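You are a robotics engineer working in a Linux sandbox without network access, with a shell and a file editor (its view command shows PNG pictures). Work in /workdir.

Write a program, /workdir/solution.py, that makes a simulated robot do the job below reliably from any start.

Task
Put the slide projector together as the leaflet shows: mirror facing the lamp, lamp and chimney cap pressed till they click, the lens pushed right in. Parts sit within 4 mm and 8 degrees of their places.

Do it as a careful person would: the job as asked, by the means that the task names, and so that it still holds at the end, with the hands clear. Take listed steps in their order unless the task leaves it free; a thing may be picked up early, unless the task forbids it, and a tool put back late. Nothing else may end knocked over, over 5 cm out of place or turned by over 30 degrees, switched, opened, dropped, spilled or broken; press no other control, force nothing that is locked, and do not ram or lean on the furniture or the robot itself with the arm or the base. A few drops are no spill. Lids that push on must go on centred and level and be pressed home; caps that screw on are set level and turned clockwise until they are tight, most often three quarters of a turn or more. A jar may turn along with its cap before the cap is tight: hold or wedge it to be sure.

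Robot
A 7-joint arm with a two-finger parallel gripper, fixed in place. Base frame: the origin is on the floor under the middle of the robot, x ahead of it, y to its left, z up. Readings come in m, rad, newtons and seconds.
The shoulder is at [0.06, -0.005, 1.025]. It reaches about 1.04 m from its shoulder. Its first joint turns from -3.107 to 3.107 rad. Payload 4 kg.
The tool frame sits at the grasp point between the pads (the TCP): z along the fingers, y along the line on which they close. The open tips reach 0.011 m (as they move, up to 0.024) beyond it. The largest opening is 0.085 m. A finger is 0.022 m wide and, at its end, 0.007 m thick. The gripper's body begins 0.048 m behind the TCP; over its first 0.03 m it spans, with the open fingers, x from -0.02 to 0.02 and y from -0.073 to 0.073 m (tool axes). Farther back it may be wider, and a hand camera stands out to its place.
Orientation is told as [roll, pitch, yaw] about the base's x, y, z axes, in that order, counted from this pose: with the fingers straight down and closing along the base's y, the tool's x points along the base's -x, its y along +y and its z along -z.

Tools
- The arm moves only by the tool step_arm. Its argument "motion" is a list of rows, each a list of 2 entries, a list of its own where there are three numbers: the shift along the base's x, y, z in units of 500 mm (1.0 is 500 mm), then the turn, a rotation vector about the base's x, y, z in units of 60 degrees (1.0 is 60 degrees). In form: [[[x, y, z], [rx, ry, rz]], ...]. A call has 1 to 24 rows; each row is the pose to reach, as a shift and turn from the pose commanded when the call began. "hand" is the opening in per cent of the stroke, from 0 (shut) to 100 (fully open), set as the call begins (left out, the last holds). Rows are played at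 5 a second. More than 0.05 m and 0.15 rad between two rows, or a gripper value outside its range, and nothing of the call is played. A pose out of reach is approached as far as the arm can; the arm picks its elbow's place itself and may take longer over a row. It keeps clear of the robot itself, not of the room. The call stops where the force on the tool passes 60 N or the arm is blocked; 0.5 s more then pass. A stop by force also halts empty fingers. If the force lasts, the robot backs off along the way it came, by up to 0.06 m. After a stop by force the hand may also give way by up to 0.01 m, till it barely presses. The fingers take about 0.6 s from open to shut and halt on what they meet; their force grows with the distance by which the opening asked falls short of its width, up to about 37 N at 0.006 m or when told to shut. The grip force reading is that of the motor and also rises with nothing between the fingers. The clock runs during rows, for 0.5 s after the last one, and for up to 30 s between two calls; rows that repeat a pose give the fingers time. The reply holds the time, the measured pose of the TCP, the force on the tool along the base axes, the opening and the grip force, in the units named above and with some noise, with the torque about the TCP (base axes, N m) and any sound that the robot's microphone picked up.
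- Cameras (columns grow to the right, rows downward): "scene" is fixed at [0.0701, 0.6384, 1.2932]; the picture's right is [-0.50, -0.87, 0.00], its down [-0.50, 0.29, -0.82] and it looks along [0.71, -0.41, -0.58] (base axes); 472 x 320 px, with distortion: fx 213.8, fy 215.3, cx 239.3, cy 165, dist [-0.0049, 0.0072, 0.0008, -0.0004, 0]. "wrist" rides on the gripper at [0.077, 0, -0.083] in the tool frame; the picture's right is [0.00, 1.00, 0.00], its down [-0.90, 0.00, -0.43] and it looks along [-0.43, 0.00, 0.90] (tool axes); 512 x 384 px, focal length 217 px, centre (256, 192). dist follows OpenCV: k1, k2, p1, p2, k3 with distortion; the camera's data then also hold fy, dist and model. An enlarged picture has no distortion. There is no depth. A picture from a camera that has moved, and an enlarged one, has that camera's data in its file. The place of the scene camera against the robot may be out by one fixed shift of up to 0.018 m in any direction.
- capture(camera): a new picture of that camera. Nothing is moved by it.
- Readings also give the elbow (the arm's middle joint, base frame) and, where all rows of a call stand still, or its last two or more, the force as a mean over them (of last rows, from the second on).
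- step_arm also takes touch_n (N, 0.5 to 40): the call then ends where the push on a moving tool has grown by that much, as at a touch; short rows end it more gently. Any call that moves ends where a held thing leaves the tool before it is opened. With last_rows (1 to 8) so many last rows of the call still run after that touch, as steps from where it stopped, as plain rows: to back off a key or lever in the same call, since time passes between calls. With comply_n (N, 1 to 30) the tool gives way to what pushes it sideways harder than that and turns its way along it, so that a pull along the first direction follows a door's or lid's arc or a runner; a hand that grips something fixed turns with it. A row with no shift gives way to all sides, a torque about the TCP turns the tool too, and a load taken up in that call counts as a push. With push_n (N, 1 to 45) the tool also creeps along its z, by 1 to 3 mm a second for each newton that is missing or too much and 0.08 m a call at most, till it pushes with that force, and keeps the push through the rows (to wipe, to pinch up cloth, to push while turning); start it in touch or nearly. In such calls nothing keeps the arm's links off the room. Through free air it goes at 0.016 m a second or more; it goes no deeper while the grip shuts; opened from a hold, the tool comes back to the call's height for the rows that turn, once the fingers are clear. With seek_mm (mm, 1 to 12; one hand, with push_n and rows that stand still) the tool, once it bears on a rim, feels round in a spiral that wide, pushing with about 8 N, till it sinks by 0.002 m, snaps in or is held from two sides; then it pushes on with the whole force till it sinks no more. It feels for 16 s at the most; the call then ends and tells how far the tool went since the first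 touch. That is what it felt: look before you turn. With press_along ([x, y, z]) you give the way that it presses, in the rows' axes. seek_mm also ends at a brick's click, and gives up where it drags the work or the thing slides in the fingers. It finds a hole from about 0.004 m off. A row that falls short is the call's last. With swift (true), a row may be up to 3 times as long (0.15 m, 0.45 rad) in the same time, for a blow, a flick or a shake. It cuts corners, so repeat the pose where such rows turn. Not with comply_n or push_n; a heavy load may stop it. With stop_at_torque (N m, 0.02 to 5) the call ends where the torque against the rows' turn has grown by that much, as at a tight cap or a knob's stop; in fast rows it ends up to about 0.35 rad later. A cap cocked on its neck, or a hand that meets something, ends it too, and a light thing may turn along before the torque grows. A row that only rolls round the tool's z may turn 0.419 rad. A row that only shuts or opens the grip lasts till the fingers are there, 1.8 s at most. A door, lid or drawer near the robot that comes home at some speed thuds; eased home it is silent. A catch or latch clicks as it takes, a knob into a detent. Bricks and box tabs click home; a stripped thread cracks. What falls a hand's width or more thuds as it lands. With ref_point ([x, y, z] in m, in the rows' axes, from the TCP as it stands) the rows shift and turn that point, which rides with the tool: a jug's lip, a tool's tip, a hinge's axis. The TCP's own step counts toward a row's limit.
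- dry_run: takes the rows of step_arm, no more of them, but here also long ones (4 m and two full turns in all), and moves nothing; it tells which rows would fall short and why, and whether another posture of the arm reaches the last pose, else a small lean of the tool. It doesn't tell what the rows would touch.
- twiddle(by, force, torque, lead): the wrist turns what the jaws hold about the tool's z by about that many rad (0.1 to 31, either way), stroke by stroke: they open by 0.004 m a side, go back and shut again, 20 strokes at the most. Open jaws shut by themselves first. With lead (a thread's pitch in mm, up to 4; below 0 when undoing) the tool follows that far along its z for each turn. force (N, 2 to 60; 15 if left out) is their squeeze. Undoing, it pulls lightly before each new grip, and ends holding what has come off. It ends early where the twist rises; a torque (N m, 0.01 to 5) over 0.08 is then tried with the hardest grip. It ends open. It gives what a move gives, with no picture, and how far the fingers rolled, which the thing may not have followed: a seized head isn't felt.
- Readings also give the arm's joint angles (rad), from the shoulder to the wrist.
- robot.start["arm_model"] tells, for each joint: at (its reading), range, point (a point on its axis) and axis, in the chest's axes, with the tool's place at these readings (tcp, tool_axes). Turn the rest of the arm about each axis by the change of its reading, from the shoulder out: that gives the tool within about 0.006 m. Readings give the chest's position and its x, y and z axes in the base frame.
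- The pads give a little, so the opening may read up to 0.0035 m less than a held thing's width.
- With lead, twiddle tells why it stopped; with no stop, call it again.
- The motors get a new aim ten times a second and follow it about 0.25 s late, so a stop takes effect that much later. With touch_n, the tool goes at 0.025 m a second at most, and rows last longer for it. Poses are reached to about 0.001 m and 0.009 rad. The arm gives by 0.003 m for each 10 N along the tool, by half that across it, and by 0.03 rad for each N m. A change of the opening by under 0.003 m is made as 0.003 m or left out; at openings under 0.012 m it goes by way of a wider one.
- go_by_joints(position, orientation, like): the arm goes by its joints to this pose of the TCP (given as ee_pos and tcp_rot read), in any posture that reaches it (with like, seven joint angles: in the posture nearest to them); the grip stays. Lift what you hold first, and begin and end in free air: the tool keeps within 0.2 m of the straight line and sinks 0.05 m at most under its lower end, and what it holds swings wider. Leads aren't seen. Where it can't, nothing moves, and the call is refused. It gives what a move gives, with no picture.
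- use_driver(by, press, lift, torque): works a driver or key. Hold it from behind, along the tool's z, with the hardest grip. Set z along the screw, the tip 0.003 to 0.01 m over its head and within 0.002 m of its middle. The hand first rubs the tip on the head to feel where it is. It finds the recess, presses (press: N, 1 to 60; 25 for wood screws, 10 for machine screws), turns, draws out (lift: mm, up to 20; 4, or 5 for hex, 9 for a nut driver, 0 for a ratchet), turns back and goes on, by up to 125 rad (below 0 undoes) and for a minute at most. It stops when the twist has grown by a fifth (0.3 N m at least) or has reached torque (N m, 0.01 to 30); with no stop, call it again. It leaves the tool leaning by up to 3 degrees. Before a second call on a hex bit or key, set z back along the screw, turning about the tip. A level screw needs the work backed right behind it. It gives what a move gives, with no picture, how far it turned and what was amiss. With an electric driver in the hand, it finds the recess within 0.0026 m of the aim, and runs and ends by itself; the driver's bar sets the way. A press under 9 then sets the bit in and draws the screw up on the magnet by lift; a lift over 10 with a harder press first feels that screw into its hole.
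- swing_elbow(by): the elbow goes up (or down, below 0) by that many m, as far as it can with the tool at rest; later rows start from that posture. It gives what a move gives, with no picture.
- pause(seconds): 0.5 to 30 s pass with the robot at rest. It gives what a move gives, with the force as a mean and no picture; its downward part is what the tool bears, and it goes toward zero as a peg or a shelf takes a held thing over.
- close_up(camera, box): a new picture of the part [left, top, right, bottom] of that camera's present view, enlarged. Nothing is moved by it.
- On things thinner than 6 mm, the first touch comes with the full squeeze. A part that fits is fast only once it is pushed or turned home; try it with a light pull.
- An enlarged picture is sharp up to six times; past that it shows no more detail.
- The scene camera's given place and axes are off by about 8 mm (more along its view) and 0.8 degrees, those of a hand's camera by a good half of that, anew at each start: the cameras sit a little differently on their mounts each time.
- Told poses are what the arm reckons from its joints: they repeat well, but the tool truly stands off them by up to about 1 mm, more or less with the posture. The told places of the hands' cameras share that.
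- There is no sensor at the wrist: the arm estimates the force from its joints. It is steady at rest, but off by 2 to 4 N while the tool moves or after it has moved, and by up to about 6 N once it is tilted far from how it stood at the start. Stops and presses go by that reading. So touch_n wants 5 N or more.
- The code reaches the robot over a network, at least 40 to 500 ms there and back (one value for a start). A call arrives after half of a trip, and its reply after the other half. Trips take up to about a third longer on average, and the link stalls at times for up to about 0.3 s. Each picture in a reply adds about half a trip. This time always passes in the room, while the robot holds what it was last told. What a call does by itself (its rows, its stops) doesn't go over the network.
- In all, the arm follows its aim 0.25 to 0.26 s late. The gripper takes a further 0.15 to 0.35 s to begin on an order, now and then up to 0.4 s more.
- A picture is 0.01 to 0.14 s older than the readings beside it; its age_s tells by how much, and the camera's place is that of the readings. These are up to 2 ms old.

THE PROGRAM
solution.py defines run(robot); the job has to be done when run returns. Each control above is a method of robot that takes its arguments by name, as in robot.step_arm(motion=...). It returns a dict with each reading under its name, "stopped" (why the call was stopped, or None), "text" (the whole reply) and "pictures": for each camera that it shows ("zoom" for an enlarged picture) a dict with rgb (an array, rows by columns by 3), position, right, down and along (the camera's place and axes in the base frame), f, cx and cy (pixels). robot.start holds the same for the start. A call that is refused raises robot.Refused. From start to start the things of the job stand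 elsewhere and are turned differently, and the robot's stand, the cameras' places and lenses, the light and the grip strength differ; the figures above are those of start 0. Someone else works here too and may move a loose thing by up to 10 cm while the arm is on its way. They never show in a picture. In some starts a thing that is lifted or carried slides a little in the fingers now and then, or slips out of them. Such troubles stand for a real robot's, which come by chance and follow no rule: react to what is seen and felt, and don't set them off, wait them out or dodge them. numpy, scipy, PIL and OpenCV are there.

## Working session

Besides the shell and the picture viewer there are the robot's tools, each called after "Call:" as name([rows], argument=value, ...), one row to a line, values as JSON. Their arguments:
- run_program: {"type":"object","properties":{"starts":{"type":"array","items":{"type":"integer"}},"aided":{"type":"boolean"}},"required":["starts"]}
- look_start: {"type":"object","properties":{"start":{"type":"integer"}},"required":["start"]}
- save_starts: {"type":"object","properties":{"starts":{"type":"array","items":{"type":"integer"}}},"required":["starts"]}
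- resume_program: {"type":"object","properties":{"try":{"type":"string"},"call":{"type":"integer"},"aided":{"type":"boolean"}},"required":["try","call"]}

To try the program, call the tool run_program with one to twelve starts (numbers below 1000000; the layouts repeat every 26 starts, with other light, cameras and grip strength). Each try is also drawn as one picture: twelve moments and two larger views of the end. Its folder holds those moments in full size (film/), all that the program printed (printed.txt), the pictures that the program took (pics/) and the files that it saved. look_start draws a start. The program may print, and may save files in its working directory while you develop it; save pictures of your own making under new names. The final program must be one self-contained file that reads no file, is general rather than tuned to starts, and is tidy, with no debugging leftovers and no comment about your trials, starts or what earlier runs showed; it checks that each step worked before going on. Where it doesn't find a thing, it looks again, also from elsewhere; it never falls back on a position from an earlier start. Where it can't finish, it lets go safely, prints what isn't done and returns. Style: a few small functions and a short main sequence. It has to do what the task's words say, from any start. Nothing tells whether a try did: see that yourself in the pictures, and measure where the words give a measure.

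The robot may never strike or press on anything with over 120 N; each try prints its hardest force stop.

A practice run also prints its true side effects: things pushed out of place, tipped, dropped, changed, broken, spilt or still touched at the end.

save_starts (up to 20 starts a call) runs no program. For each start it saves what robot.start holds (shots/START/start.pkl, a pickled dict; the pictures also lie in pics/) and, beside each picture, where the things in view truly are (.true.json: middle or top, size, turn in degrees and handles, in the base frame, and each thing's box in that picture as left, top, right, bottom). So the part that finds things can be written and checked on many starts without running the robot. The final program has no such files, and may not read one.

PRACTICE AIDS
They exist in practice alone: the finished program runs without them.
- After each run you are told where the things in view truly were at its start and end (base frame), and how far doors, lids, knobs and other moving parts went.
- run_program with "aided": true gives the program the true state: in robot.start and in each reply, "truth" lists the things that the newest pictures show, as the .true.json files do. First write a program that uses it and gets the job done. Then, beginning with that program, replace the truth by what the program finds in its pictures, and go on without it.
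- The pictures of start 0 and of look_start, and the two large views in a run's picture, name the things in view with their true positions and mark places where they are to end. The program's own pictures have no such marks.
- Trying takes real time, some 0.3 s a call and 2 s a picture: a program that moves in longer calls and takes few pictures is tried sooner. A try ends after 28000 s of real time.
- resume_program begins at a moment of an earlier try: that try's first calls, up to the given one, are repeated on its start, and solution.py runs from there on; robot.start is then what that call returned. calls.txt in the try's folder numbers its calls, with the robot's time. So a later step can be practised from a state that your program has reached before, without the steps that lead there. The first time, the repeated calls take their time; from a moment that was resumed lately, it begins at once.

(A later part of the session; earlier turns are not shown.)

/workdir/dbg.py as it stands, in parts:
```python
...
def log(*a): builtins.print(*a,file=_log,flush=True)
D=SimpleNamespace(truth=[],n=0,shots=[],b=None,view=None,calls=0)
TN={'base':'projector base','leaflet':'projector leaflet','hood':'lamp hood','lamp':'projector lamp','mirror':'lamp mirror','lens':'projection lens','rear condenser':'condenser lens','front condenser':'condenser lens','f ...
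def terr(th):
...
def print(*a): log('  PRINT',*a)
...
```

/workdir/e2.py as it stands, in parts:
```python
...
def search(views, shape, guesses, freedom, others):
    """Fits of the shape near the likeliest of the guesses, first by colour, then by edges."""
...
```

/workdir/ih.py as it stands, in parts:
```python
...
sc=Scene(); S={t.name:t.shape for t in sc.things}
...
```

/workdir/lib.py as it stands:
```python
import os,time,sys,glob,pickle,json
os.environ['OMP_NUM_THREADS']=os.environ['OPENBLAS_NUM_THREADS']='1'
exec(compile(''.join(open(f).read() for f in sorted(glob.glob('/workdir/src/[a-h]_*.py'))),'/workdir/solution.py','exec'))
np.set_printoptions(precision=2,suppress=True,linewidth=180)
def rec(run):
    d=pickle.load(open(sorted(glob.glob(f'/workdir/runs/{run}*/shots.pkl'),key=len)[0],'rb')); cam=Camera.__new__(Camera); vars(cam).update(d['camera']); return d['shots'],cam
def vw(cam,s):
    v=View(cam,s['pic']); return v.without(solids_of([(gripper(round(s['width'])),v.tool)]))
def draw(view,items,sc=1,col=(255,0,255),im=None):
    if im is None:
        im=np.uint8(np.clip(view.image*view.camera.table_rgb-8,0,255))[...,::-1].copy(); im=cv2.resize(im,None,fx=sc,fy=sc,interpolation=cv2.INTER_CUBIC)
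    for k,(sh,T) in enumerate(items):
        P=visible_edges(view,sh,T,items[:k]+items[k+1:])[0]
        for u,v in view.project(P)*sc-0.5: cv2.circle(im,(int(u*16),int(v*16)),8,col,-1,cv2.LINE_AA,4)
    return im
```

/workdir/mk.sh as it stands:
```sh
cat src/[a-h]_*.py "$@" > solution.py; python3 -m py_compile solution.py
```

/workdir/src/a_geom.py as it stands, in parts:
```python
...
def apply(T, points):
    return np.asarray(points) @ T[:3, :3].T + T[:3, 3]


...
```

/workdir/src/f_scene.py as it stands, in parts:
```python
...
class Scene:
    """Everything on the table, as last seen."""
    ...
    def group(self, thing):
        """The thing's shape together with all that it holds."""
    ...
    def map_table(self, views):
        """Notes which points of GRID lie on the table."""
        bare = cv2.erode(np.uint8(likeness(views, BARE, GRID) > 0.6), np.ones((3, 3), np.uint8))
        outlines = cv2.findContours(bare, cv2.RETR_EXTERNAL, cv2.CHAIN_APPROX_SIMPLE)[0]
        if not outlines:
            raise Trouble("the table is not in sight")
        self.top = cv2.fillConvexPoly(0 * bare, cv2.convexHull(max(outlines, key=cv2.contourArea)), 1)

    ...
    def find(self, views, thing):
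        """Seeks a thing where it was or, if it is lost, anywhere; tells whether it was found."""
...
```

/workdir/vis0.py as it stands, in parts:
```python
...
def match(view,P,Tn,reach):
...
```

```bash
cd /workdir && cat > t4.py <<'E'
from lib import *
import lib
# replays first surveys of recorded runs with the present search
_m=lib.merit; log=[]
def mm(v,sh,seen): r=_m(v,sh,seen); log.append((r,apply(seen.pose,sh.middle))); return r
lib.merit=mm
TN={'base':'projector base','leaflet':'projector leaflet','hood':'lamp hood','lamp':'projector lamp'}
for run in sys.argv[1:]:
    shots,cam=rec(run); cam.mount=[s for s in shots if 'mount' in s][0]['mount']; sc=Scene(); t0=time.time()
    views=[vw(cam,s) for s in shots[:4]]; sc.map_table(views); o=''
    truth=[t for s in shots[:4] for t in s['truth']]
    for th in sorted(sc.things,key=lambda t:-norm(t.shape.high-t.shape.low)):
        if not th.holder:
            log.clear(); r=sc.find(views,th)
            if not log: o+=f' {th.name[:5]} NONE'; continue
            b=max(log,key=lambda x:x[0]); c=[t for t in truth if t['name']==TN.get(th.name,th.name)]
            e=norm((b[1]-np.array(c[0]['centre'])*1e3)[:2]) if c else -1
            o+=f' {th.name[:5]} {b[0]:.2f}/{max([x[0] for x in log if norm(x[1]-b[1])>40],default=0):.2f} e{e:.0f}'
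    print(run,o,round(time.time()-t0),flush=True)
E
(timeout 500 python3 t4.py 026_start10 026_start22 026_start18 026_start3 026_start6 026_start9 025_start12 > o1.txt 2>&1 &) ; timeout 500 python3 t4.py 026_start1 026_start5 026_start8 026_start7 026_start11 026_start19 025_start4; sleep 10; cat o1.txt
```

```text
026_start1  leafl 0.63/0.34 e-1 base 0.45/0.17 e0 slide 0.35/0.08 e9 optic 0.34/0.14 e1 hood 0.43/0.21 e0 lamp 0.41/0.00 e0 chimn 0.45/0.13 e0 17
026_start5  leafl 0.62/0.37 e-1 base 0.51/0.14 e0 slide 0.33/0.01 e9 optic 0.36/0.20 e1 hood 0.45/0.00 e1 lamp 0.45/0.00 e1 chimn 0.63/0.00 e0 16
026_start8  leafl 0.52/0.35 e-1 base 0.50/0.11 e0 slide 0.40/0.10 e8 optic 0.38/0.19 e1 hood 0.47/0.00 e1 lamp 0.45/0.00 e1 chimn 0.61/0.00 e1 18
026_start7  leafl 0.65/0.33 e-1 base 0.46/0.27 e0 slide 0.31/0.00 e8 optic 0.36/0.21 e0 hood 0.49/0.08 e0 lamp 0.41/0.00 e0 chimn 0.54/0.00 e1 18
026_start11  leafl 0.64/0.41 e-1 base 0.48/0.19 e0 slide 0.36/0.00 e8 optic 0.40/0.25 e0 hood 0.47/0.00 e0 lamp 0.40/0.13 e0 chimn 0.54/0.00 e1 19
026_start19  leafl 0.60/0.36 e-1 base 0.45/0.19 e1 slide 0.34/0.00 e7 optic 0.34/0.16 e1 hood 0.43/0.19 e2 lamp 0.36/0.00 e1 chimn 0.48/0.00 e1 18
025_start4  leafl 0.46/0.18 e27 base 0.43/0.07 e1 slide 0.30/0.01 e9 optic 0.38/0.17 e1 hood 0.42/0.06 e2 lamp 0.38/0.17 e1 chimn 0.50/0.00 e1 18
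026_start10  leafl 0.59/0.34 e-1 base 0.43/0.22 e1 slide 0.31/0.03 e9 optic 0.30/0.17 e1 hood 0.34/0.00 e2 lamp 0.30/0.01 e2 chimn 0.37/0.00 e2 16
026_start22  leafl 0.64/0.33 e-1 base 0.40/0.12 e1 slide 0.29/0.00 e9 optic 0.38/0.21 e1 hood 0.39/0.00 e1 lamp 0.35/0.11 e1 chimn 0.40/0.00 e1 18
026_start18  leafl 0.65/0.25 e-1 base 0.39/0.04 e2 slide 0.29/0.07 e9 optic 0.40/0.19 e2 hood 0.43/0.15 e2 lamp 0.37/0.00 e1 chimn 0.45/0.00 e3 18
026_start3  leafl 0.55/0.27 e-1 base 0.44/0.06 e2 slide 0.30/0.04 e8 optic 0.42/0.22 e2 hood 0.37/0.21 e1 lamp 0.39/0.00 e1 chimn 0.48/0.00 e1 19
026_start6  leafl 0.41/0.22 e29 base 0.35/0.09 e1 slide 0.23/0.03 e9 optic 0.26/0.13 e1 hood 0.37/0.09 e2 lamp 0.36/0.16 e2 chimn 0.40/0.00 e2 19
026_start9  leafl 0.57/0.33 e-1 base 0.40/0.22 e0 slide 0.30/0.03 e9 optic 0.34/0.18 e1 hood 0.36/0.00 e1 lamp 0.31/0.00 e1 chimn 0.38/0.16 e2 18
025_start12  leafl 0.66/0.38 e-1 base 0.37/0.05 e0 slide 0.26/0.01 e9 optic 0.25/0.04 e1 hood 0.40/0.00 e1 lamp 0.34/0.16 e1 chimn 0.38/0.00 e2 18
```

```bash
cd /workdir && cat pt.py | head -60; cat cm.py
```

```text
# offline planning test over the 26 layouts
from lib import *
def layout(s):
    T={}
    for k in (s,s+26):
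        for c in ['scene','wrist']:
            f=f'shots/{k}/pics/000_{c}.true.json'
            if os.path.exists(f):
                for t in json.load(open(f))['things']: T[t['name']]=t
    sc=Scene(); P={t.name:t for t in sc.things}
    def on(n): t=T[n]; return pose((t['centre'][0]*1e3,t['centre'][1]*1e3,TABLE))@turned(Z,t['yaw'])
    P['base'].settle(on('projector base'),sc.table); P['hood'].settle(on('lamp hood'),sc.table); P['chimney cap'].settle(on('chimney cap'),sc.table)
    P['lamp'].settle(on('projector lamp')@turned(Z,LF)@resting(LAMP,LYING[0]),sc.table)
    P['optics block'].settle(on('lamp mirror')@pose(34*X),sc.table); P['slide block'].settle(on('projection lens')@pose(-66*X),sc.table)
    far=max(T['projector base']['centre'][0]*1e3+220,T['chimney cap']['centre'][0]*1e3+80)
    P['leaflet'].settle(on('projector leaflet')@turned(Z,90)@pose(-97*X) if 'projector leaflet' in T else pose((far,T['projector base']['centre'][1]*1e3,TABLE)),sc.table)
    sc.top=np.uint8((GRID[...,0]>430)&(GRID[...,0]<1100)&(abs(GRID[...,1])<600))
    return sc
class FakeArm:
    def __init__(s): s.pose=s.aim=pose((500,0,1000))@turned(Z,180)@DOWN; s.width=85
LF=90
if __name__=='__main__':
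  for s in [int(a) for a in sys.argv[1:]] or range(26):
    b=Builder.__new__(Builder); b.scene=sc=layout(s); b.arm=arm=FakeArm(); b.whim=0; o=f'{s:2d}'; t0=time.time()
    def go(T): route(arm.aim,T,b.load,sc.standing()); arm.pose=arm.aim=T
    for part in sc.parts:
      tag=''
      for rep in range(3):
        if part.holder is part.home.holder: break
        p=b.plan(part,True)
        if not p and part.shape is LENS:
            try: b.hold_on(sc.base,Grip((108,0,76),51.2,8,ACROSS)); tag+='D'
            except Trouble: tag+='D!'
            sc.base.settle(pose(-35*X)@sc.base.pose); p=b.plan(part,True)
        p=p or b.plan(part,False)
        if p:
            h,seat,_=p; A=part.pose@h.tool; G=seat.pose; out=seat.out
            tag+='%d/%d'%(np.degrees(np.arccos(min(1,-A[2,2])))+.5,np.degrees(np.arccos(min(1,-(G@h.tool)[2,2])))+.5)+('' if h.cost==0 else f'c{h.cost*100:.0f}')+('>' if seat.holder is not part.home.holder else 't' if part.twins!=ROUND and not np.allclose(seat.place,part.home.place) else '')
            try:
                arm.width=opening(A,h.width,sc.standing()); A30=pose(30*approach(A))@A; go(above(A30,b.load,sc.standing())); go(A30)
                arm.width=h.width; arm.pose=A; part.holder,part.place=arm,inv(h.tool)
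                arm.pose=arm.aim=raised(A,way_out(part.shape,part.pose,h,Z,sc.standing()))
                H=pose(out*way_out(part.shape,G,h,out,sc.standing()))@G@h.tool
                go(above(H,b.load,sc.standing())); go(H); arm.pose=arm.aim=raised(G@h.tool,35)
            except Trouble as e: tag+='!'+str(e)[9:16]
        else: tag='NONE'; seat=part.home
        part.holder,part.place=seat.holder,seat.place
      o+=f' {tag:8s}'
    try: b.hold_on(sc.base,Grip(((85.4+153)/2,0,70),153-85.4,6,FACES)); o+=' P'
    except Trouble: o+=' noP'
    print(o,round(time.time()-t0),flush=True)
# very compact per-part log: python3 cm.py RUNGLOB [part]
import sys,glob,re
for f in sorted(glob.glob(f'runs/{sys.argv[1]}*/log.txt')):
    out=[]; o=''; ins=False; lows=[]
    for l in open(f):
        l=l.strip(); w=l.split()
        if not w: continue
        if l.startswith('=='): out.append(o); o=' '.join(x[:4] for x in l.split('(')[0][3:].split())+':'
        elif w[0]=='fit':
            v=[float(x) for x in re.findall(r'-?\d+\.\d*',l)[1:7]]; m=max(map(abs,v[:3])); a=max(map(abs,v[3:])); n=l.split(']')[1].split()
            if (float(w[1])<0.3 or m>3.5 or a>3.5) and not (n[1]=='lamp' and float(w[1])<0.3 and 'pick' in last): o+=f' {n[1][:4]}{w[1][1:]}({m:.0f},{a:.0f}°)'
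        elif w[0] in('press','pinch','draw_base_nearer'): o+=' |'+w[0][:5]; ins=True; last=w[0]
        elif w[0] in('pick','put','inspect'): last=w[0]; ins=False
        elif w[0]=='hold':
            a,b=[[float(x) for x in g.split()] for g in re.findall(r'\[([^]]*)\]',l)[:2]]
            if max(map(abs,a))>3 or max(map(abs,b))>2.5: o+=f'<slid{a}err{b}>'.replace(' ','')
        elif w[0]=='insert': o+=' '; ins=True
        elif w[0]=='/insert': ins=False
        elif w[0]=='plan' and 'base' not in l and 'hood' not in l[18:] and 'carrier' not in l[20:]: o+=' PLAN'+('-' if 'None' in l else '>')
        elif w[0][0]=='#' and w[1]!='pic':
            if ins and 'seek' in l: o+='S'
            elif ins and 'push_n' in l: o+=re.search(r'push_n=(\d)',l).group(1).replace('6','')
            m=re.search(r'heard: (\w+)',l)
            if m: o+='*' if m.group(1)=='snap' else '*'+m.group(1)
        elif w[0]=='INSTALLED':
            v=[float(x) for x in re.findall(r'-?\d+\.\d*',l)[:3]]
            if v[0]>1.5 or abs(v[1])>1.5 or v[2]>2.5: o+=str(v).replace(' ','')
        elif w[0]=='!!': o+=' !!'+l[11:].replace('the arm stopped: stopped in row','row').replace('the force on the tool changed','touch;').split(';')[0][:45]+'!!'
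        elif w[0]=='find' and ('False' in l or float(re.search(r'(True|False) (\S+)',l).group(2))<0.2): o+=' f:'+''.join(x[:4] for x in w[1:3] if not x.isdigit())+('+' if 'True' in l else '-')+re.search(r'(True|False) (\S+)',l).group(2)[1:]
        elif 'Error' in l: o+=' '+l
        elif w[0]=='end': o+=' END '+w[1]
    out.append(o); res=[]
    for o in out:
        if o and (len(sys.argv)<3 or sys.argv[2] in o[:10]) and not o.strip().endswith(':') and (not res or o!=res[-1]): res.append(o.strip())
    print('##',f.split('/')[1][4:],' '.join(res))
```

Call:
run_program(starts=[1,6,15,16], aided=true)

```text
start 1: the program ran to its end; ended at 1177 s after 541 calls; force stops 0; side effects: none; picture: runs/027_start1/film.png
truly, at the start (base frame, m): projector base middle [0.676, 0.098, 0.782], turned 21.0 degrees; lamp mirror middle [0.496, 0.372, 0.779], turned -88.0 degrees; condenser lens middle [0.494, 0.41, 0.779], turned -88.0 degrees; heat filter middle [0.498, 0.296, 0.779], turned -88.0 degrees; condenser lens middle [0.497, 0.334, 0.779], turned -88.0 degrees; lamp hood middle [0.837, 0.453, 0.785], turned -104.0 degrees; slide carrier middle [0.612, -0.06, 0.773], turned -68.0 degrees; mountain slide middle [0.639, -0.098, 0.769], turned -68.0 degrees; mountain slide middle [0.653, -0.133, 0.769], turned -68.0 degrees; projection lens middle [0.674, -0.187, 0.781], turned -68.0 degrees; projector lamp middle [0.64, 0.228, 0.752], turned 83.0 degrees; chimney cap middle [0.814, -0.126, 0.751], turned 76.0 degrees; optics block middle [0.497, 0.338, 0.75], turned -88.0 degrees
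truly, at the end (base frame, m): projector base middle [0.602, 0.125, 0.782], turned 21.0 degrees; condenser lens middle [0.589, 0.311, 0.775], turned -86.0 degrees; lamp hood middle [0.568, 0.112, 0.809], turned 21.0 degrees; slide carrier middle [0.568, -0.097, 0.773], turned -33.0 degrees; mountain slide middle [0.639, -0.098, 0.769], turned -68.0 degrees; mountain slide middle [0.653, -0.131, 0.769], turned -68.0 degrees; projection lens middle [0.708, 0.166, 0.793], turned 21.0 degrees; chimney cap middle [0.541, 0.102, 0.858], turned -141.0 degrees; optics block middle [0.497, 0.338, 0.75], turned -88.0 degrees; slide block middle [0.65, -0.125, 0.754], turned -68.0 degrees
failed ['front condenser', 'slide carrier']

start 6: the program ran to its end; ended at 1777 s after 756 calls; force stops 0; side effects: none; picture: runs/027_start6/film.png
truly, at the start (base frame, m): projector base middle [0.613, 0.039, 0.782], turned 123.0 degrees; lamp mirror middle [0.452, 0.335, 0.779], turned -100.0 degrees; condenser lens middle [0.458, 0.372, 0.779], turned -100.0 degrees; heat filter middle [0.439, 0.26, 0.779], turned -100.0 degrees; condenser lens middle [0.445, 0.297, 0.779], turned -100.0 degrees; lamp hood middle [0.85, 0.333, 0.785], turned -126.0 degrees; slide carrier middle [0.468, -0.208, 0.773], turned -85.0 degrees; mountain slide middle [0.483, -0.252, 0.769], turned -85.0 degrees; mountain slide middle [0.487, -0.29, 0.769], turned -85.0 degrees; projection lens middle [0.492, -0.347, 0.781], turned -85.0 degrees; projector lamp middle [0.617, 0.276, 0.753], turned 153.0 degrees; chimney cap middle [0.619, -0.253, 0.751], turned 138.0 degrees; optics block middle [0.446, 0.301, 0.75], turned -100.0 degrees
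truly, at the end (base frame, m): projector base middle [0.613, 0.039, 0.782], turned 123.0 degrees; lamp mirror middle [0.457, 0.328, 0.795], turned -100.0 degrees; heat filter middle [0.614, 0.037, 0.784], turned -57.0 degrees; condenser lens middle [0.599, 0.061, 0.784], turned 123.0 degrees; lamp hood middle [0.632, 0.008, 0.809], turned 123.0 degrees; slide carrier middle [0.602, 0.11, 0.777], turned 123.0 degrees; mountain slide middle [0.577, 0.094, 0.794], turned 123.0 degrees; mountain slide middle [0.476, -0.293, 0.761], turned 152.0 degrees; projection lens middle [0.551, 0.135, 0.793], turned 123.0 degrees; chimney cap middle [0.649, -0.017, 0.858], turned -73.0 degrees; optics block middle [0.445, 0.302, 0.75], turned -100.0 degrees
failed ['mirror', 'second slide']

start 15: the program ran to its end; ended at 1157 s after 526 calls; force stops 0; side effects: sp carrier on the floor; sp lens on the floor; picture: runs/027_start15/film.png
truly, at the start (base frame, m): projector base middle [0.484, -0.002, 0.782], turned -87.0 degrees; lamp mirror middle [0.5, 0.342, 0.779], turned -113.0 degrees; condenser lens middle [0.515, 0.377, 0.779], turned -113.0 degrees; heat filter middle [0.47, 0.272, 0.779], turned -113.0 degrees; condenser lens middle [0.485, 0.307, 0.779], turned -113.0 degrees; lamp hood middle [0.711, 0.152, 0.785], turned -6.0 degrees; slide carrier middle [0.489, -0.29, 0.773], turned -77.0 degrees; mountain slide middle [0.51, -0.332, 0.769], turned -77.0 degrees; mountain slide middle [0.519, -0.369, 0.769], turned -77.0 degrees; projection lens middle [0.532, -0.424, 0.781], turned -77.0 degrees; projector lamp middle [0.508, 0.169, 0.753], turned 76.0 degrees; chimney cap middle [0.73, -0.252, 0.751], turned -24.0 degrees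; slide block middle [0.517, -0.36, 0.754], turned -77.0 degrees
truly, at the end (base frame, m): projector base middle [0.484, -0.002, 0.782], turned -87.0 degrees; condenser lens middle [0.481, -0.046, 0.768], turned -42.0 degrees; lamp hood middle [0.48, 0.065, 0.812], turned -88.0 degrees; slide carrier middle [0.257, -0.037, 0.041], turned -11.0 degrees; mountain slide middle [0.511, -0.331, 0.769], turned -77.0 degrees; mountain slide middle [0.519, -0.368, 0.769], turned -77.0 degrees; projection lens middle [0.344, -0.529, 0.019], turned 118.0 degrees; chimney cap middle [0.479, 0.097, 0.859], turned 16.0 degrees; optics block middle [0.485, 0.308, 0.75], turned -113.0 degrees
failed ['slide carrier', 'lens']

start 16: the program ran to its end; ended at 1477 s after 540 calls; force stops 0; side effects: none; picture: runs/027_start16/film.png
truly, at the start (base frame, m): projector base middle [0.608, 0.042, 0.782], turned 31.0 degrees; lamp mirror middle [0.504, 0.348, 0.779], turned -75.0 degrees; condenser lens middle [0.494, 0.385, 0.779], turned -75.0 degrees; heat filter middle [0.523, 0.275, 0.779], turned -75.0 degrees; condenser lens middle [0.513, 0.311, 0.779], turned -75.0 degrees; lamp hood middle [0.773, 0.326, 0.785], turned 162.0 degrees; slide carrier middle [0.703, -0.277, 0.773], turned -112.0 degrees; mountain slide middle [0.696, -0.323, 0.769], turned -112.0 degrees; mountain slide middle [0.682, -0.358, 0.769], turned -112.0 degrees; projection lens middle [0.66, -0.412, 0.781], turned -112.0 degrees; projector lamp middle [0.637, 0.268, 0.753], turned 162.0 degrees; chimney cap middle [0.782, -0.138, 0.751], turned 33.0 degrees; slide block middle [0.685, -0.35, 0.754], turned -112.0 degrees
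truly, at the end (base frame, m): projector base middle [0.608, 0.042, 0.782], turned 31.0 degrees; heat filter middle [0.52, 0.273, 0.786], turned -75.0 degrees; condenser lens middle [0.631, 0.055, 0.784], turned 31.0 degrees; lamp hood middle [0.577, 0.024, 0.809], turned 31.0 degrees; slide carrier middle [0.639, -0.276, 0.762], turned -22.0 degrees; mountain slide middle [0.696, -0.324, 0.769], turned -112.0 degrees; mountain slide middle [0.682, -0.358, 0.769], turned -112.0 degrees; projection lens middle [0.707, 0.1, 0.793], turned 31.0 degrees; chimney cap middle [0.552, 0.009, 0.858], turned -153.0 degrees; optics block middle [0.513, 0.315, 0.75], turned -75.0 degrees
failed ['heat filter', 'slide carrier']
```

```bash
cd /workdir && cat > dm.py <<'E'
# drop-run summary
import sys,glob,re
for f in sorted(glob.glob(f'runs/{sys.argv[1]}*/log.txt')):
    print('##',f.split('/')[1]); o=''; n=0
    for l in open(f):
        l=l.strip(); w=l.split()
        if not w: continue
        if w[0][0]=='#': n=w[0]
        if l.startswith('=='):
            nm=l.split('(')[0][3:].strip()
            if not o.startswith(nm):
                if o and ('DROP' in o or '!!' in o) and (len(sys.argv)<3 or sys.argv[2] in o[:20]): print(o)
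                o=nm+':'
        elif w[0]=='DROP': o+=f' DROP{n}'
        elif w[0]=='!!' and 'test drop' not in l: o+=f' !!{n} '+l[11:].replace('the arm stopped: stopped in row','row').replace('the force on the tool changed','touch;').split(';')[0][:42].replace('the ','')+'!!'
        elif w[0]=='find':
            m=re.match(r'find (.*) (\d) (True|False) (\S+) ?(.*)',l); e=re.search(r'err \[(.*?)\] yaw (\S+) tilt (\S+)',l)
            if 'DROP' in o and (m.group(2)=='1' or m.group(3)=='False') and 'leaf' not in l:
                o+=f" f:{m.group(1)[:4]}{'?' if m.group(2)=='1' else ''}{'+' if m.group(3)=='True' else '-'}{m.group(4)[1:]}"
                if e: o+=f"({m.group(5).split()[0][:5]},e{max(abs(float(x)) for x in e.group(1).split()):.0f},t{'/'.join(str(round(float(x))) for x in e.group(3).split('/'))})"
        elif w[0]=='plan': o+=' P'+('-' if 'None' in l else re.search(r"'(\w+)",l).group(1)[:4])
        elif w[0] in('INSTALLED','FAILED'): o+=' '+w[0][:4]
        elif 'Error' in l: o+=' '+l
    if len(sys.argv)<3 or sys.argv[2] in o[:20]: print(o)
E
python3 dm.py 027
```

```text
## 027_start1
lamp: Pbase !!#20 base is not where it was!! Pbase DROP#44 f:lamp?+.39(level,e1,t90/90) Pbase INST
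mirror: Pbase DROP#99 f:mirr?+.46(optic,e1,t2/4) Pbase INST
front condenser: Pbase DROP#165 f:fron?+.47(level,e0,t180/180) P- P- !!#185 there is no way to hold front condense!! P- P- !!#197 there is no way to hold front condense!! P- P- !!#209 there is no way to hold front condense!! P- P- !!#221 there is no way to hold front condense!! !!#221 it failed too often!! FAIL
heat filter: Pbase DROP#231 f:heat?+.53(LOOSE,e1,t0/0) Pbase INST
hood: Pbase !!#280 fingers did not get hood!! Pbase DROP#307 f:hood?+.42(level,e0,t0/0) Pbase INST
chimney cap: Phood DROP#359 f:chim?+.42(level,e0,t0/0) Phood INST
slide carrier: Pbase DROP#411 f:slid?+.14(level,e27,t90/69) P- P- !!#431 there is no way to hold slide carrier!! f:opti-.11 f:opti?-.12 !!#443 optics block is not in sight!! f:opti?+.14(level,e11,t0/0) P- P- !!#455 there is no way to hold slide carrier!! P- P- !!#467 there is no way to hold slide carrier!! !!#467 it failed too often!! FAIL
lens: Pbase DROP#477 f:opti-.12 f:opti?-.11 !!#491 optics block is not in sight!! f:opti?+.15(level,e10,t0/0) f:lens?+.43(LOOSE,e1,t95/22) Pbase INST
## 027_start15
lamp: Pbase DROP#27 f:lamp?+.41(level,e1,t90/90) Ptabl Pbase INST
rear condenser: Pbase DROP#114 f:rear?+.39(optic,e1,t0/0) Pbase INST
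front condenser: Pbase DROP#163 f:fron?+.24(LOOSE,e49,t15/27) Pbase INST
heat filter: Pbase DROP#214 f:heat?+.54(optic,e2,t0/0) Pbase INST
hood: Pbase DROP#264 f:hood?+.46(level,e1,t0/0) Pbase !!#306 hood sits askew!! f:base-.13 Pbase INST
slide carrier: Pbase !!#379 slide carrier does not go in!! Pbase !!#399 slide carrier does not go in!! Pbase !!#419 slide carrier does not go in!! Pbase !!#439 slide carrier does not go in!! Pbase !!#456 row 2: touch!! !!#456 it failed too often!! FAIL
lens: Pbase DROP#467 f:lens?+.27(level,e750,t180/114) P- P- !!#488 there is no way to hold lens!! P- P- !!#500 there is no way to hold lens!! P- P- !!#512 there is no way to hold lens!! f:base-.09 P- P- !!#524 there is no way to hold lens!! !!#524 it failed too often!! FAIL
## 027_start16
lamp: Pbase !!#27 a pose was out of reach!! Pbase !!#55 fingers did not get lamp!! Pbase INST
mirror: Pbase DROP#106 f:mirr?+.44(optic,e1,t0/0) Pbase INST
front condenser: Pbase DROP#177 f:fron?+.25(LOOSE,e4,t161/18) P- Ptabl !!#200 front condenser lies other way rou!! Pbase INST
heat filter: Pbase DROP#239 f:heat?+.43(LOOSE,e1,t171/9) P- P- !!#259 there is no way to hold heat filter!! P- P- !!#271 there is no way to hold heat filter!! P- P- !!#283 there is no way to hold heat filter!! P- P- !!#295 there is no way to hold heat filter!! !!#295 it failed too often!! FAIL
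hood: Pbase DROP#306 f:hood?+.33(level,e1,t0/0) Pbase INST
chimney cap: Phood DROP#356 f:chim?+.38(level,e1,t0/0) Phood INST
slide carrier: Pbase DROP#411 f:slid?-.10 !!#431 slide carrier is not in sight!! f:slid?-.12 !!#449 slide carrier is not in sight!! f:slid?-.08 !!#468 slide carrier is not in sight!! f:slid?-.10 !!#487 slide carrier is not in sight!! !!#487 it failed too often!! FAIL
lens: Pbase DROP#498 f:lens?+.24(level,e1,t90/49) Pbase INST
## 027_start6
lamp: Pbase DROP#27 f:lamp?+.38(level,e1,t90/90) Pbase INST
mirror: Pbase DROP#78 f:mirr?+.32(LOOSE,e4,t173/0) P- Ptabl !!#102 mirror lies other way round!! P- P- !!#114 there is no way to hold mirror!! P- P- !!#126 there is no way to hold mirror!! P- P- !!#138 there is no way to hold mirror!! !!#138 it failed too often!! FAIL
rear condenser: Pbase DROP#148 f:rear?+.37(LOOSE,e1,t66/114) Pbase !!#171 rear condenser lies other way roun!! P- Ptabl !!#186 mirror lies other way round!! P- Ptabl P- Pbase INST
front condenser: Pbase DROP#245 f:fron?+.16(optic,e16,t1/0) Pbase INST
heat filter: Pbase DROP#301 f:heat?+.48(LOOSE,e0,t0/0) Pbase INST
hood: Pbase !!#353 a pose was out of reach!! Pbase INST
chimney cap: Phood DROP#399 f:chim?+.34(level,e1,t0/0) Phood INST
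slide carrier: Pbase DROP#454 f:slid?+.28(LOOSE,e4,t22/28) Pslid Pbase !!#504 row 5: held thing left tool!! f:slid?+.32(slide,e1,t0/0) Pbase INST
first slide: Pslid DROP#555 f:firs?+.36(slide,e1,t1/3) Pslid INST
second slide: Pslid DROP#610 f:seco?+.51(LOOSE,e0,t142/39) P- P- !!#631 there is no way to hold second slide!! P- P- !!#643 there is no way to hold second slide!! P- P- !!#655 there is no way to hold second slide!! P- P- !!#667 there is no way to hold second slide!! !!#667 it failed too often!! FAIL
lens: Pbase DROP#677 f:slid-.12 f:slid?-.04 !!#691 slide block is not in sight!! f:slid?+.23(level,e4,t0/0) f:lens?+.23(level,e2,t90/139) Pbase !!#710 there is no room over work!! Pbase !!#722 there is no room over work!! Pbase INST
```

```bash
cd /workdir && grep -n -B8 -A3 "out of reach" runs/027_start16/log.txt | cut -c1-260 | head -30; echo; grep -n -B6 "TROUBLE a pose was out" runs/027_start6/log.txt | cut -c1-330; echo; grep -B12 "did not get the lamp" runs/027_start16/log.txt | head -14| cut -c1-200; echo;  grep -B14 "did not get the hood" runs/027_start1/log.txt | head -16| cut -c1-200
```

```text
62-      fit 0.25 [ 1.6  7.3 -0.   0.  -0.   1. ] 205 lamp
63-      fit 0.51 [ 0.4 -0.2 -0.  -0.   0.   1.2] 189 lamp
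64-    seen lamp err [ 1.   0.3 -0.6] yaw 173.0 tilt 90.0/90 0.8s
65-  #23 75.0s 3 touch_n=10 [643.5 284.  768.7] [   0.  -15. -109.] F [-0.7 -0.3  0.7] w 39.4 J [ 0.4  1.3 -0.5  0.5  0.6  1.6  0.5]
66-  #24 76.8s 2 hand=0.0 [643.6 283.9 769.6] [   0.  -15. -109.] F [-0.8  0.1  1.1] w 25.0 J [ 0.4  1.3 -0.5  0.5  0.6  1.6  0.5]
67-  #25 78.8s 5 [644.  284.8 793.4] [   0.  -15. -109.] F [-0.9  0.  -1. ] w 25.0 J [ 0.4  1.3 -0.5  0.5  0.6  1.6  0.6]
68-   /pick 
69-  #26 80.2s 2 [643.5 284.  812.4] [   0.  -15. -109.] F [-1.3 -1.8 -0.9] w 25.0 J [ 0.4  1.3 -0.5  0.5  0.6  1.6  0.6]
70:  #27 81.9s 3 hand=43.4 [648.8 318.  821.2] [   1.  -15. -109.] F [-0.2 -0.7 -1.1] w 37.4 J [ 0.6  1.4 -0.4  0.   0.6  1.9  0.7] out of reach, approached as far as the arm can: row 2 (row 2: joint 4 at its end (1 is at the shoulder); short by 0.006 m and 0.
71:  !! TROUBLE a pose was out of reach
72:  PRINT Trouble: a pose was out of reach
73-   recover
74-  #28 83.8s 2 hand=0.0 [648.6 318.1 821.1] [   1.  -15. -109.] F [-0.3 -0.8 -1.2] w 0.0 J [ 0.6  1.4 -0.4  0.   0.6  1.9  0.7]
75-  #29 86.0s 4 [648.4 318.  915.2] [   7.   -8. -110.] F [-0.5 -0.6 -0.4] w 0.0 J [ 0.5  1.1 -0.4  0.6  0.5  1.6  0.5]
--
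192-      fit 0.47 [ 0.3 -0.3 -0.  -0.   0.   0.8] 187 lamp
193-    seen lamp err [ 1.   0.5 -0.3] yaw 85.7 tilt 89.9/90 0.8s
194-  #79 230.1s 3 touch_n=10 [614.6 240.7 769.6] [   0.  -15. -111.] F [-1.2 -1.1  0.6] w 39.4 J [ 0.3  1.2 -0.5  0.9  0.6  1.4  0.4]
195-  #80 231.8s 2 hand=0.0 [614.7 240.8 770. ] [   0.  -15. -111.] F [-1.2 -0.9  1.1] w 25.0 J [ 0.3  1.2 -0.5  0.9  0.6  1.4  0.4]
196-  #81 233.8s 5 [615.  241.  793.8] [   0.  -15. -111.] F [-0.6 -1.7  0.7] w 25.0 J [ 0.3  1.1 -0.5  0.9  0.6  1.4  0.5]
197-   /pick 
198-   put
199-  #82 238.1s 15 [552.6  -9.3 902. ] [ -1.  75. -90.] F [-3.8 -0.5  0.9] w 25.0 J [-1.1  1.5 -1.3  1.3  0.1  1.3  1.7]
200:  #83 241.8s swing_elbow by=0.2 [552.4  -8.1 902.1] [ -0.  75. -90.] F [-3.  -1.1  0.1] w 25.0 J [-0.6  1.1 -0.1  1.3 -0.9  1.7  2.5] out of reach, approached as far as the arm can: row 1
201-  #84 pic
202-      fit 0.56 [ 0.6 -0.3 -0.  -0.  -0.   0. ] 323 base
203-    seen base err [ 1.3 -0.3 -0. ] yaw -0.3 tilt 0.1/0 0.3s
--
295-  #125 345.9s 11 [484.9 332.5 929.1] [ 10.   1. -62.] F [-1.   0.4  0. ] w 85.0 J [ 0.1  0.7 -0.9  1.5  0.7  1.1  0.8]
296-  #126 pic

862-  #349 819.0s 3 touch_n=10 [859.6 346.9 832.3] [   0.   45. -126.] F [-1.6  2.   0.5] w 54.0 J [ 0.2  1.3 -0.3  0.7 -0.3  0.6  1. ]
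863-  #350 821.2s 2 hand=0.0 [859.4 347.4 833.6] [   0.   45. -127.] F [-2.5  2.   2.4] w 42.0 J [ 0.2  1.3 -0.4  0.7 -0.3  0.6  1. ]
864-  #351 823.8s 5 [859.5 347.7 855.4] [   0.   45. -127.] F [-1.9  1.5 -3.7] w 42.0 J [ 0.2  1.2 -0.3  0.7 -0.3  0.7  0.9]
865-   /pick 
866-  #352 825.0s 2 [859.8 347.4 877.1] [   0.   45. -126.] F [-2.4  2.7 -4.4] w 42.0 J [ 0.2  1.2 -0.3  0.7 -0.3  0.7  0.9]
867-  #353 826.7s 3 hand=63.3 [904.5 329.3 889. ] [   0.   45. -127.] F [-2.1  1.2 -1. ] w 54.3 J [ 0.2  1.4 -0.3  0.  -0.3  1.1  0.8] out of reach, approached as far as the arm can: row 3 (row 3: joint 4 at its end (1 is at the shoulder); short by 0.012 m and 0.0 rad)
868:  !! TROUBLE a pose was out of reach

  #49 146.4s 2 hand=45.7 [639.4 295.3 865.9] [   4.  -11. -114.] F [-0.2 -2.1  0.2] w 38.6 J [ 0.4  1.1 -0.5  0.6  0.6  1.6  0.5]
  #50 150.2s 3 touch_n=14 [640.4 294.6 798.7] [   0.  -15. -115.] F [ 0.6 -1.1  0.5] w 38.6 J [ 0.5  1.3 -0.5  0.4  0.6  1.7  0.5]
  #51 pic
      fit 0.49 [ 0.4 -0.7 -0.  -0.   0.   1.1] 188 lamp
      fit 0.26 [ 2.   7.   0.  -0.   0.   1.5] 207 lamp
      fit 0.26 [ 1.9  7.   0.  -0.   0.   1.5] 207 lamp
      fit 0.49 [ 0.3 -0.7 -0.  -0.   0.   1. ] 188 lamp
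    seen lamp err [ 1.4  0.  -0.5] yaw -154.7 tilt 90.0/90 0.8s
  #52 154.2s 3 touch_n=10 [640.1 294.2 768.5] [   0.  -15. -114.] F [-1.1 -0.6  0.5] w 38.6 J [ 0.5  1.3 -0.5  0.5  0.6  1.6  0.5]
  #53 156.0s 2 hand=0.0 [640.1 294.3 768.7] [   0.  -15. -114.] F [-1.1 -0.7  0.3] w 0.0 J [ 0.5  1.3 -0.5  0.5  0.6  1.6  0.5]
  #54 157.8s 2 hand=16.4 [640.2 294.3 768.8] [   0.  -15. -114.] F [-1.  -0.8  0.4] w 14.0 J [ 0.5  1.3 -0.5  0.5  0.6  1.6  0.5]
  #55 159.8s 5 [640.3 294.7 809.7] [   0.  -15. -114.] F [-0.7 -2.7 -2.2] w 14.0 J [ 0.5  1.3 -0.5  0.4  0.6  1.7  0.5]
  !! TROUBLE the fingers did not get the lamp
  PRINT Trouble: the fingers did not get the lamp

  #273 pic
      fit 0.49 [-0.4  0.2 -0.  -0.   0.   0.1] 258 hood
    seen hood err [-0.7  0.5 -0.3] yaw -179.6 tilt 0.2/0 0.2s
      fit 0.49 [-0.  0. -0. -0.  0.  0.] 258 hood
    seen hood err [-0.7  0.5 -0.3] yaw -179.6 tilt 0.2/0 0.2s
  #274 605.0s 2 hand=63.3 [816.  423.7 870. ] [ -4.  50. 179.] F [ 1.6 -0.7  0.3] w 53.7 J [ 0.8  1.1  0.4  0.9  0.4  0.4 -1. ]
  #275 606.3s 2 touch_n=14 [815.6 423.9 863.3] [  -0.   45. -179.] F [3.1 0.7 0.8] w 53.7 J [ 0.8  1.2  0.3  0.8  0.3  0.6 -0.9]
  #276 pic
      fit 0.52 [ 0.1  0.1  0.  -0.  -0.  -0. ] 227 hood
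    seen hood err [-0.6  0.5 -0.3] yaw -179.7 tilt 0.2/0 0.2s
  #277 609.2s 3 touch_n=10 [815.8 424.2 833.2] [  -0.   45. -179.] F [ 2.5 -1.1  1. ] w 53.7 J [ 0.8  1.2  0.3  0.8  0.3  0.6 -1. ]
  #278 611.3s 2 hand=0.0 [815.9 423.7 834.9] [  -0.   45. -179.] F [ 2.8 -1.8  4. ] w 0.0 J [ 0.8  1.2  0.3  0.8  0.3  0.6 -1. ]
  #279 613.0s 2 hand=16.4 [814.7 425.6 834.8] [  -1.   45. -179.] F [1.4 0.6 3.2] w 14.0 J [ 0.8  1.2  0.3  0.8  0.3  0.6 -1. ]
  #280 614.7s 5 [816.  424.1 872.8] [  -0.   45. -179.] F [1.9 0.2 0.1] w 14.0 J [ 0.8  1.2  0.3  0.8  0.3  0.6 -0.9]
  !! TROUBLE the fingers did not get the hood
  PRINT Trouble: the fingers did not get the hood
```

```bash
cd /workdir && sh mk.sh dbg.py
```

```text
(no output)
```

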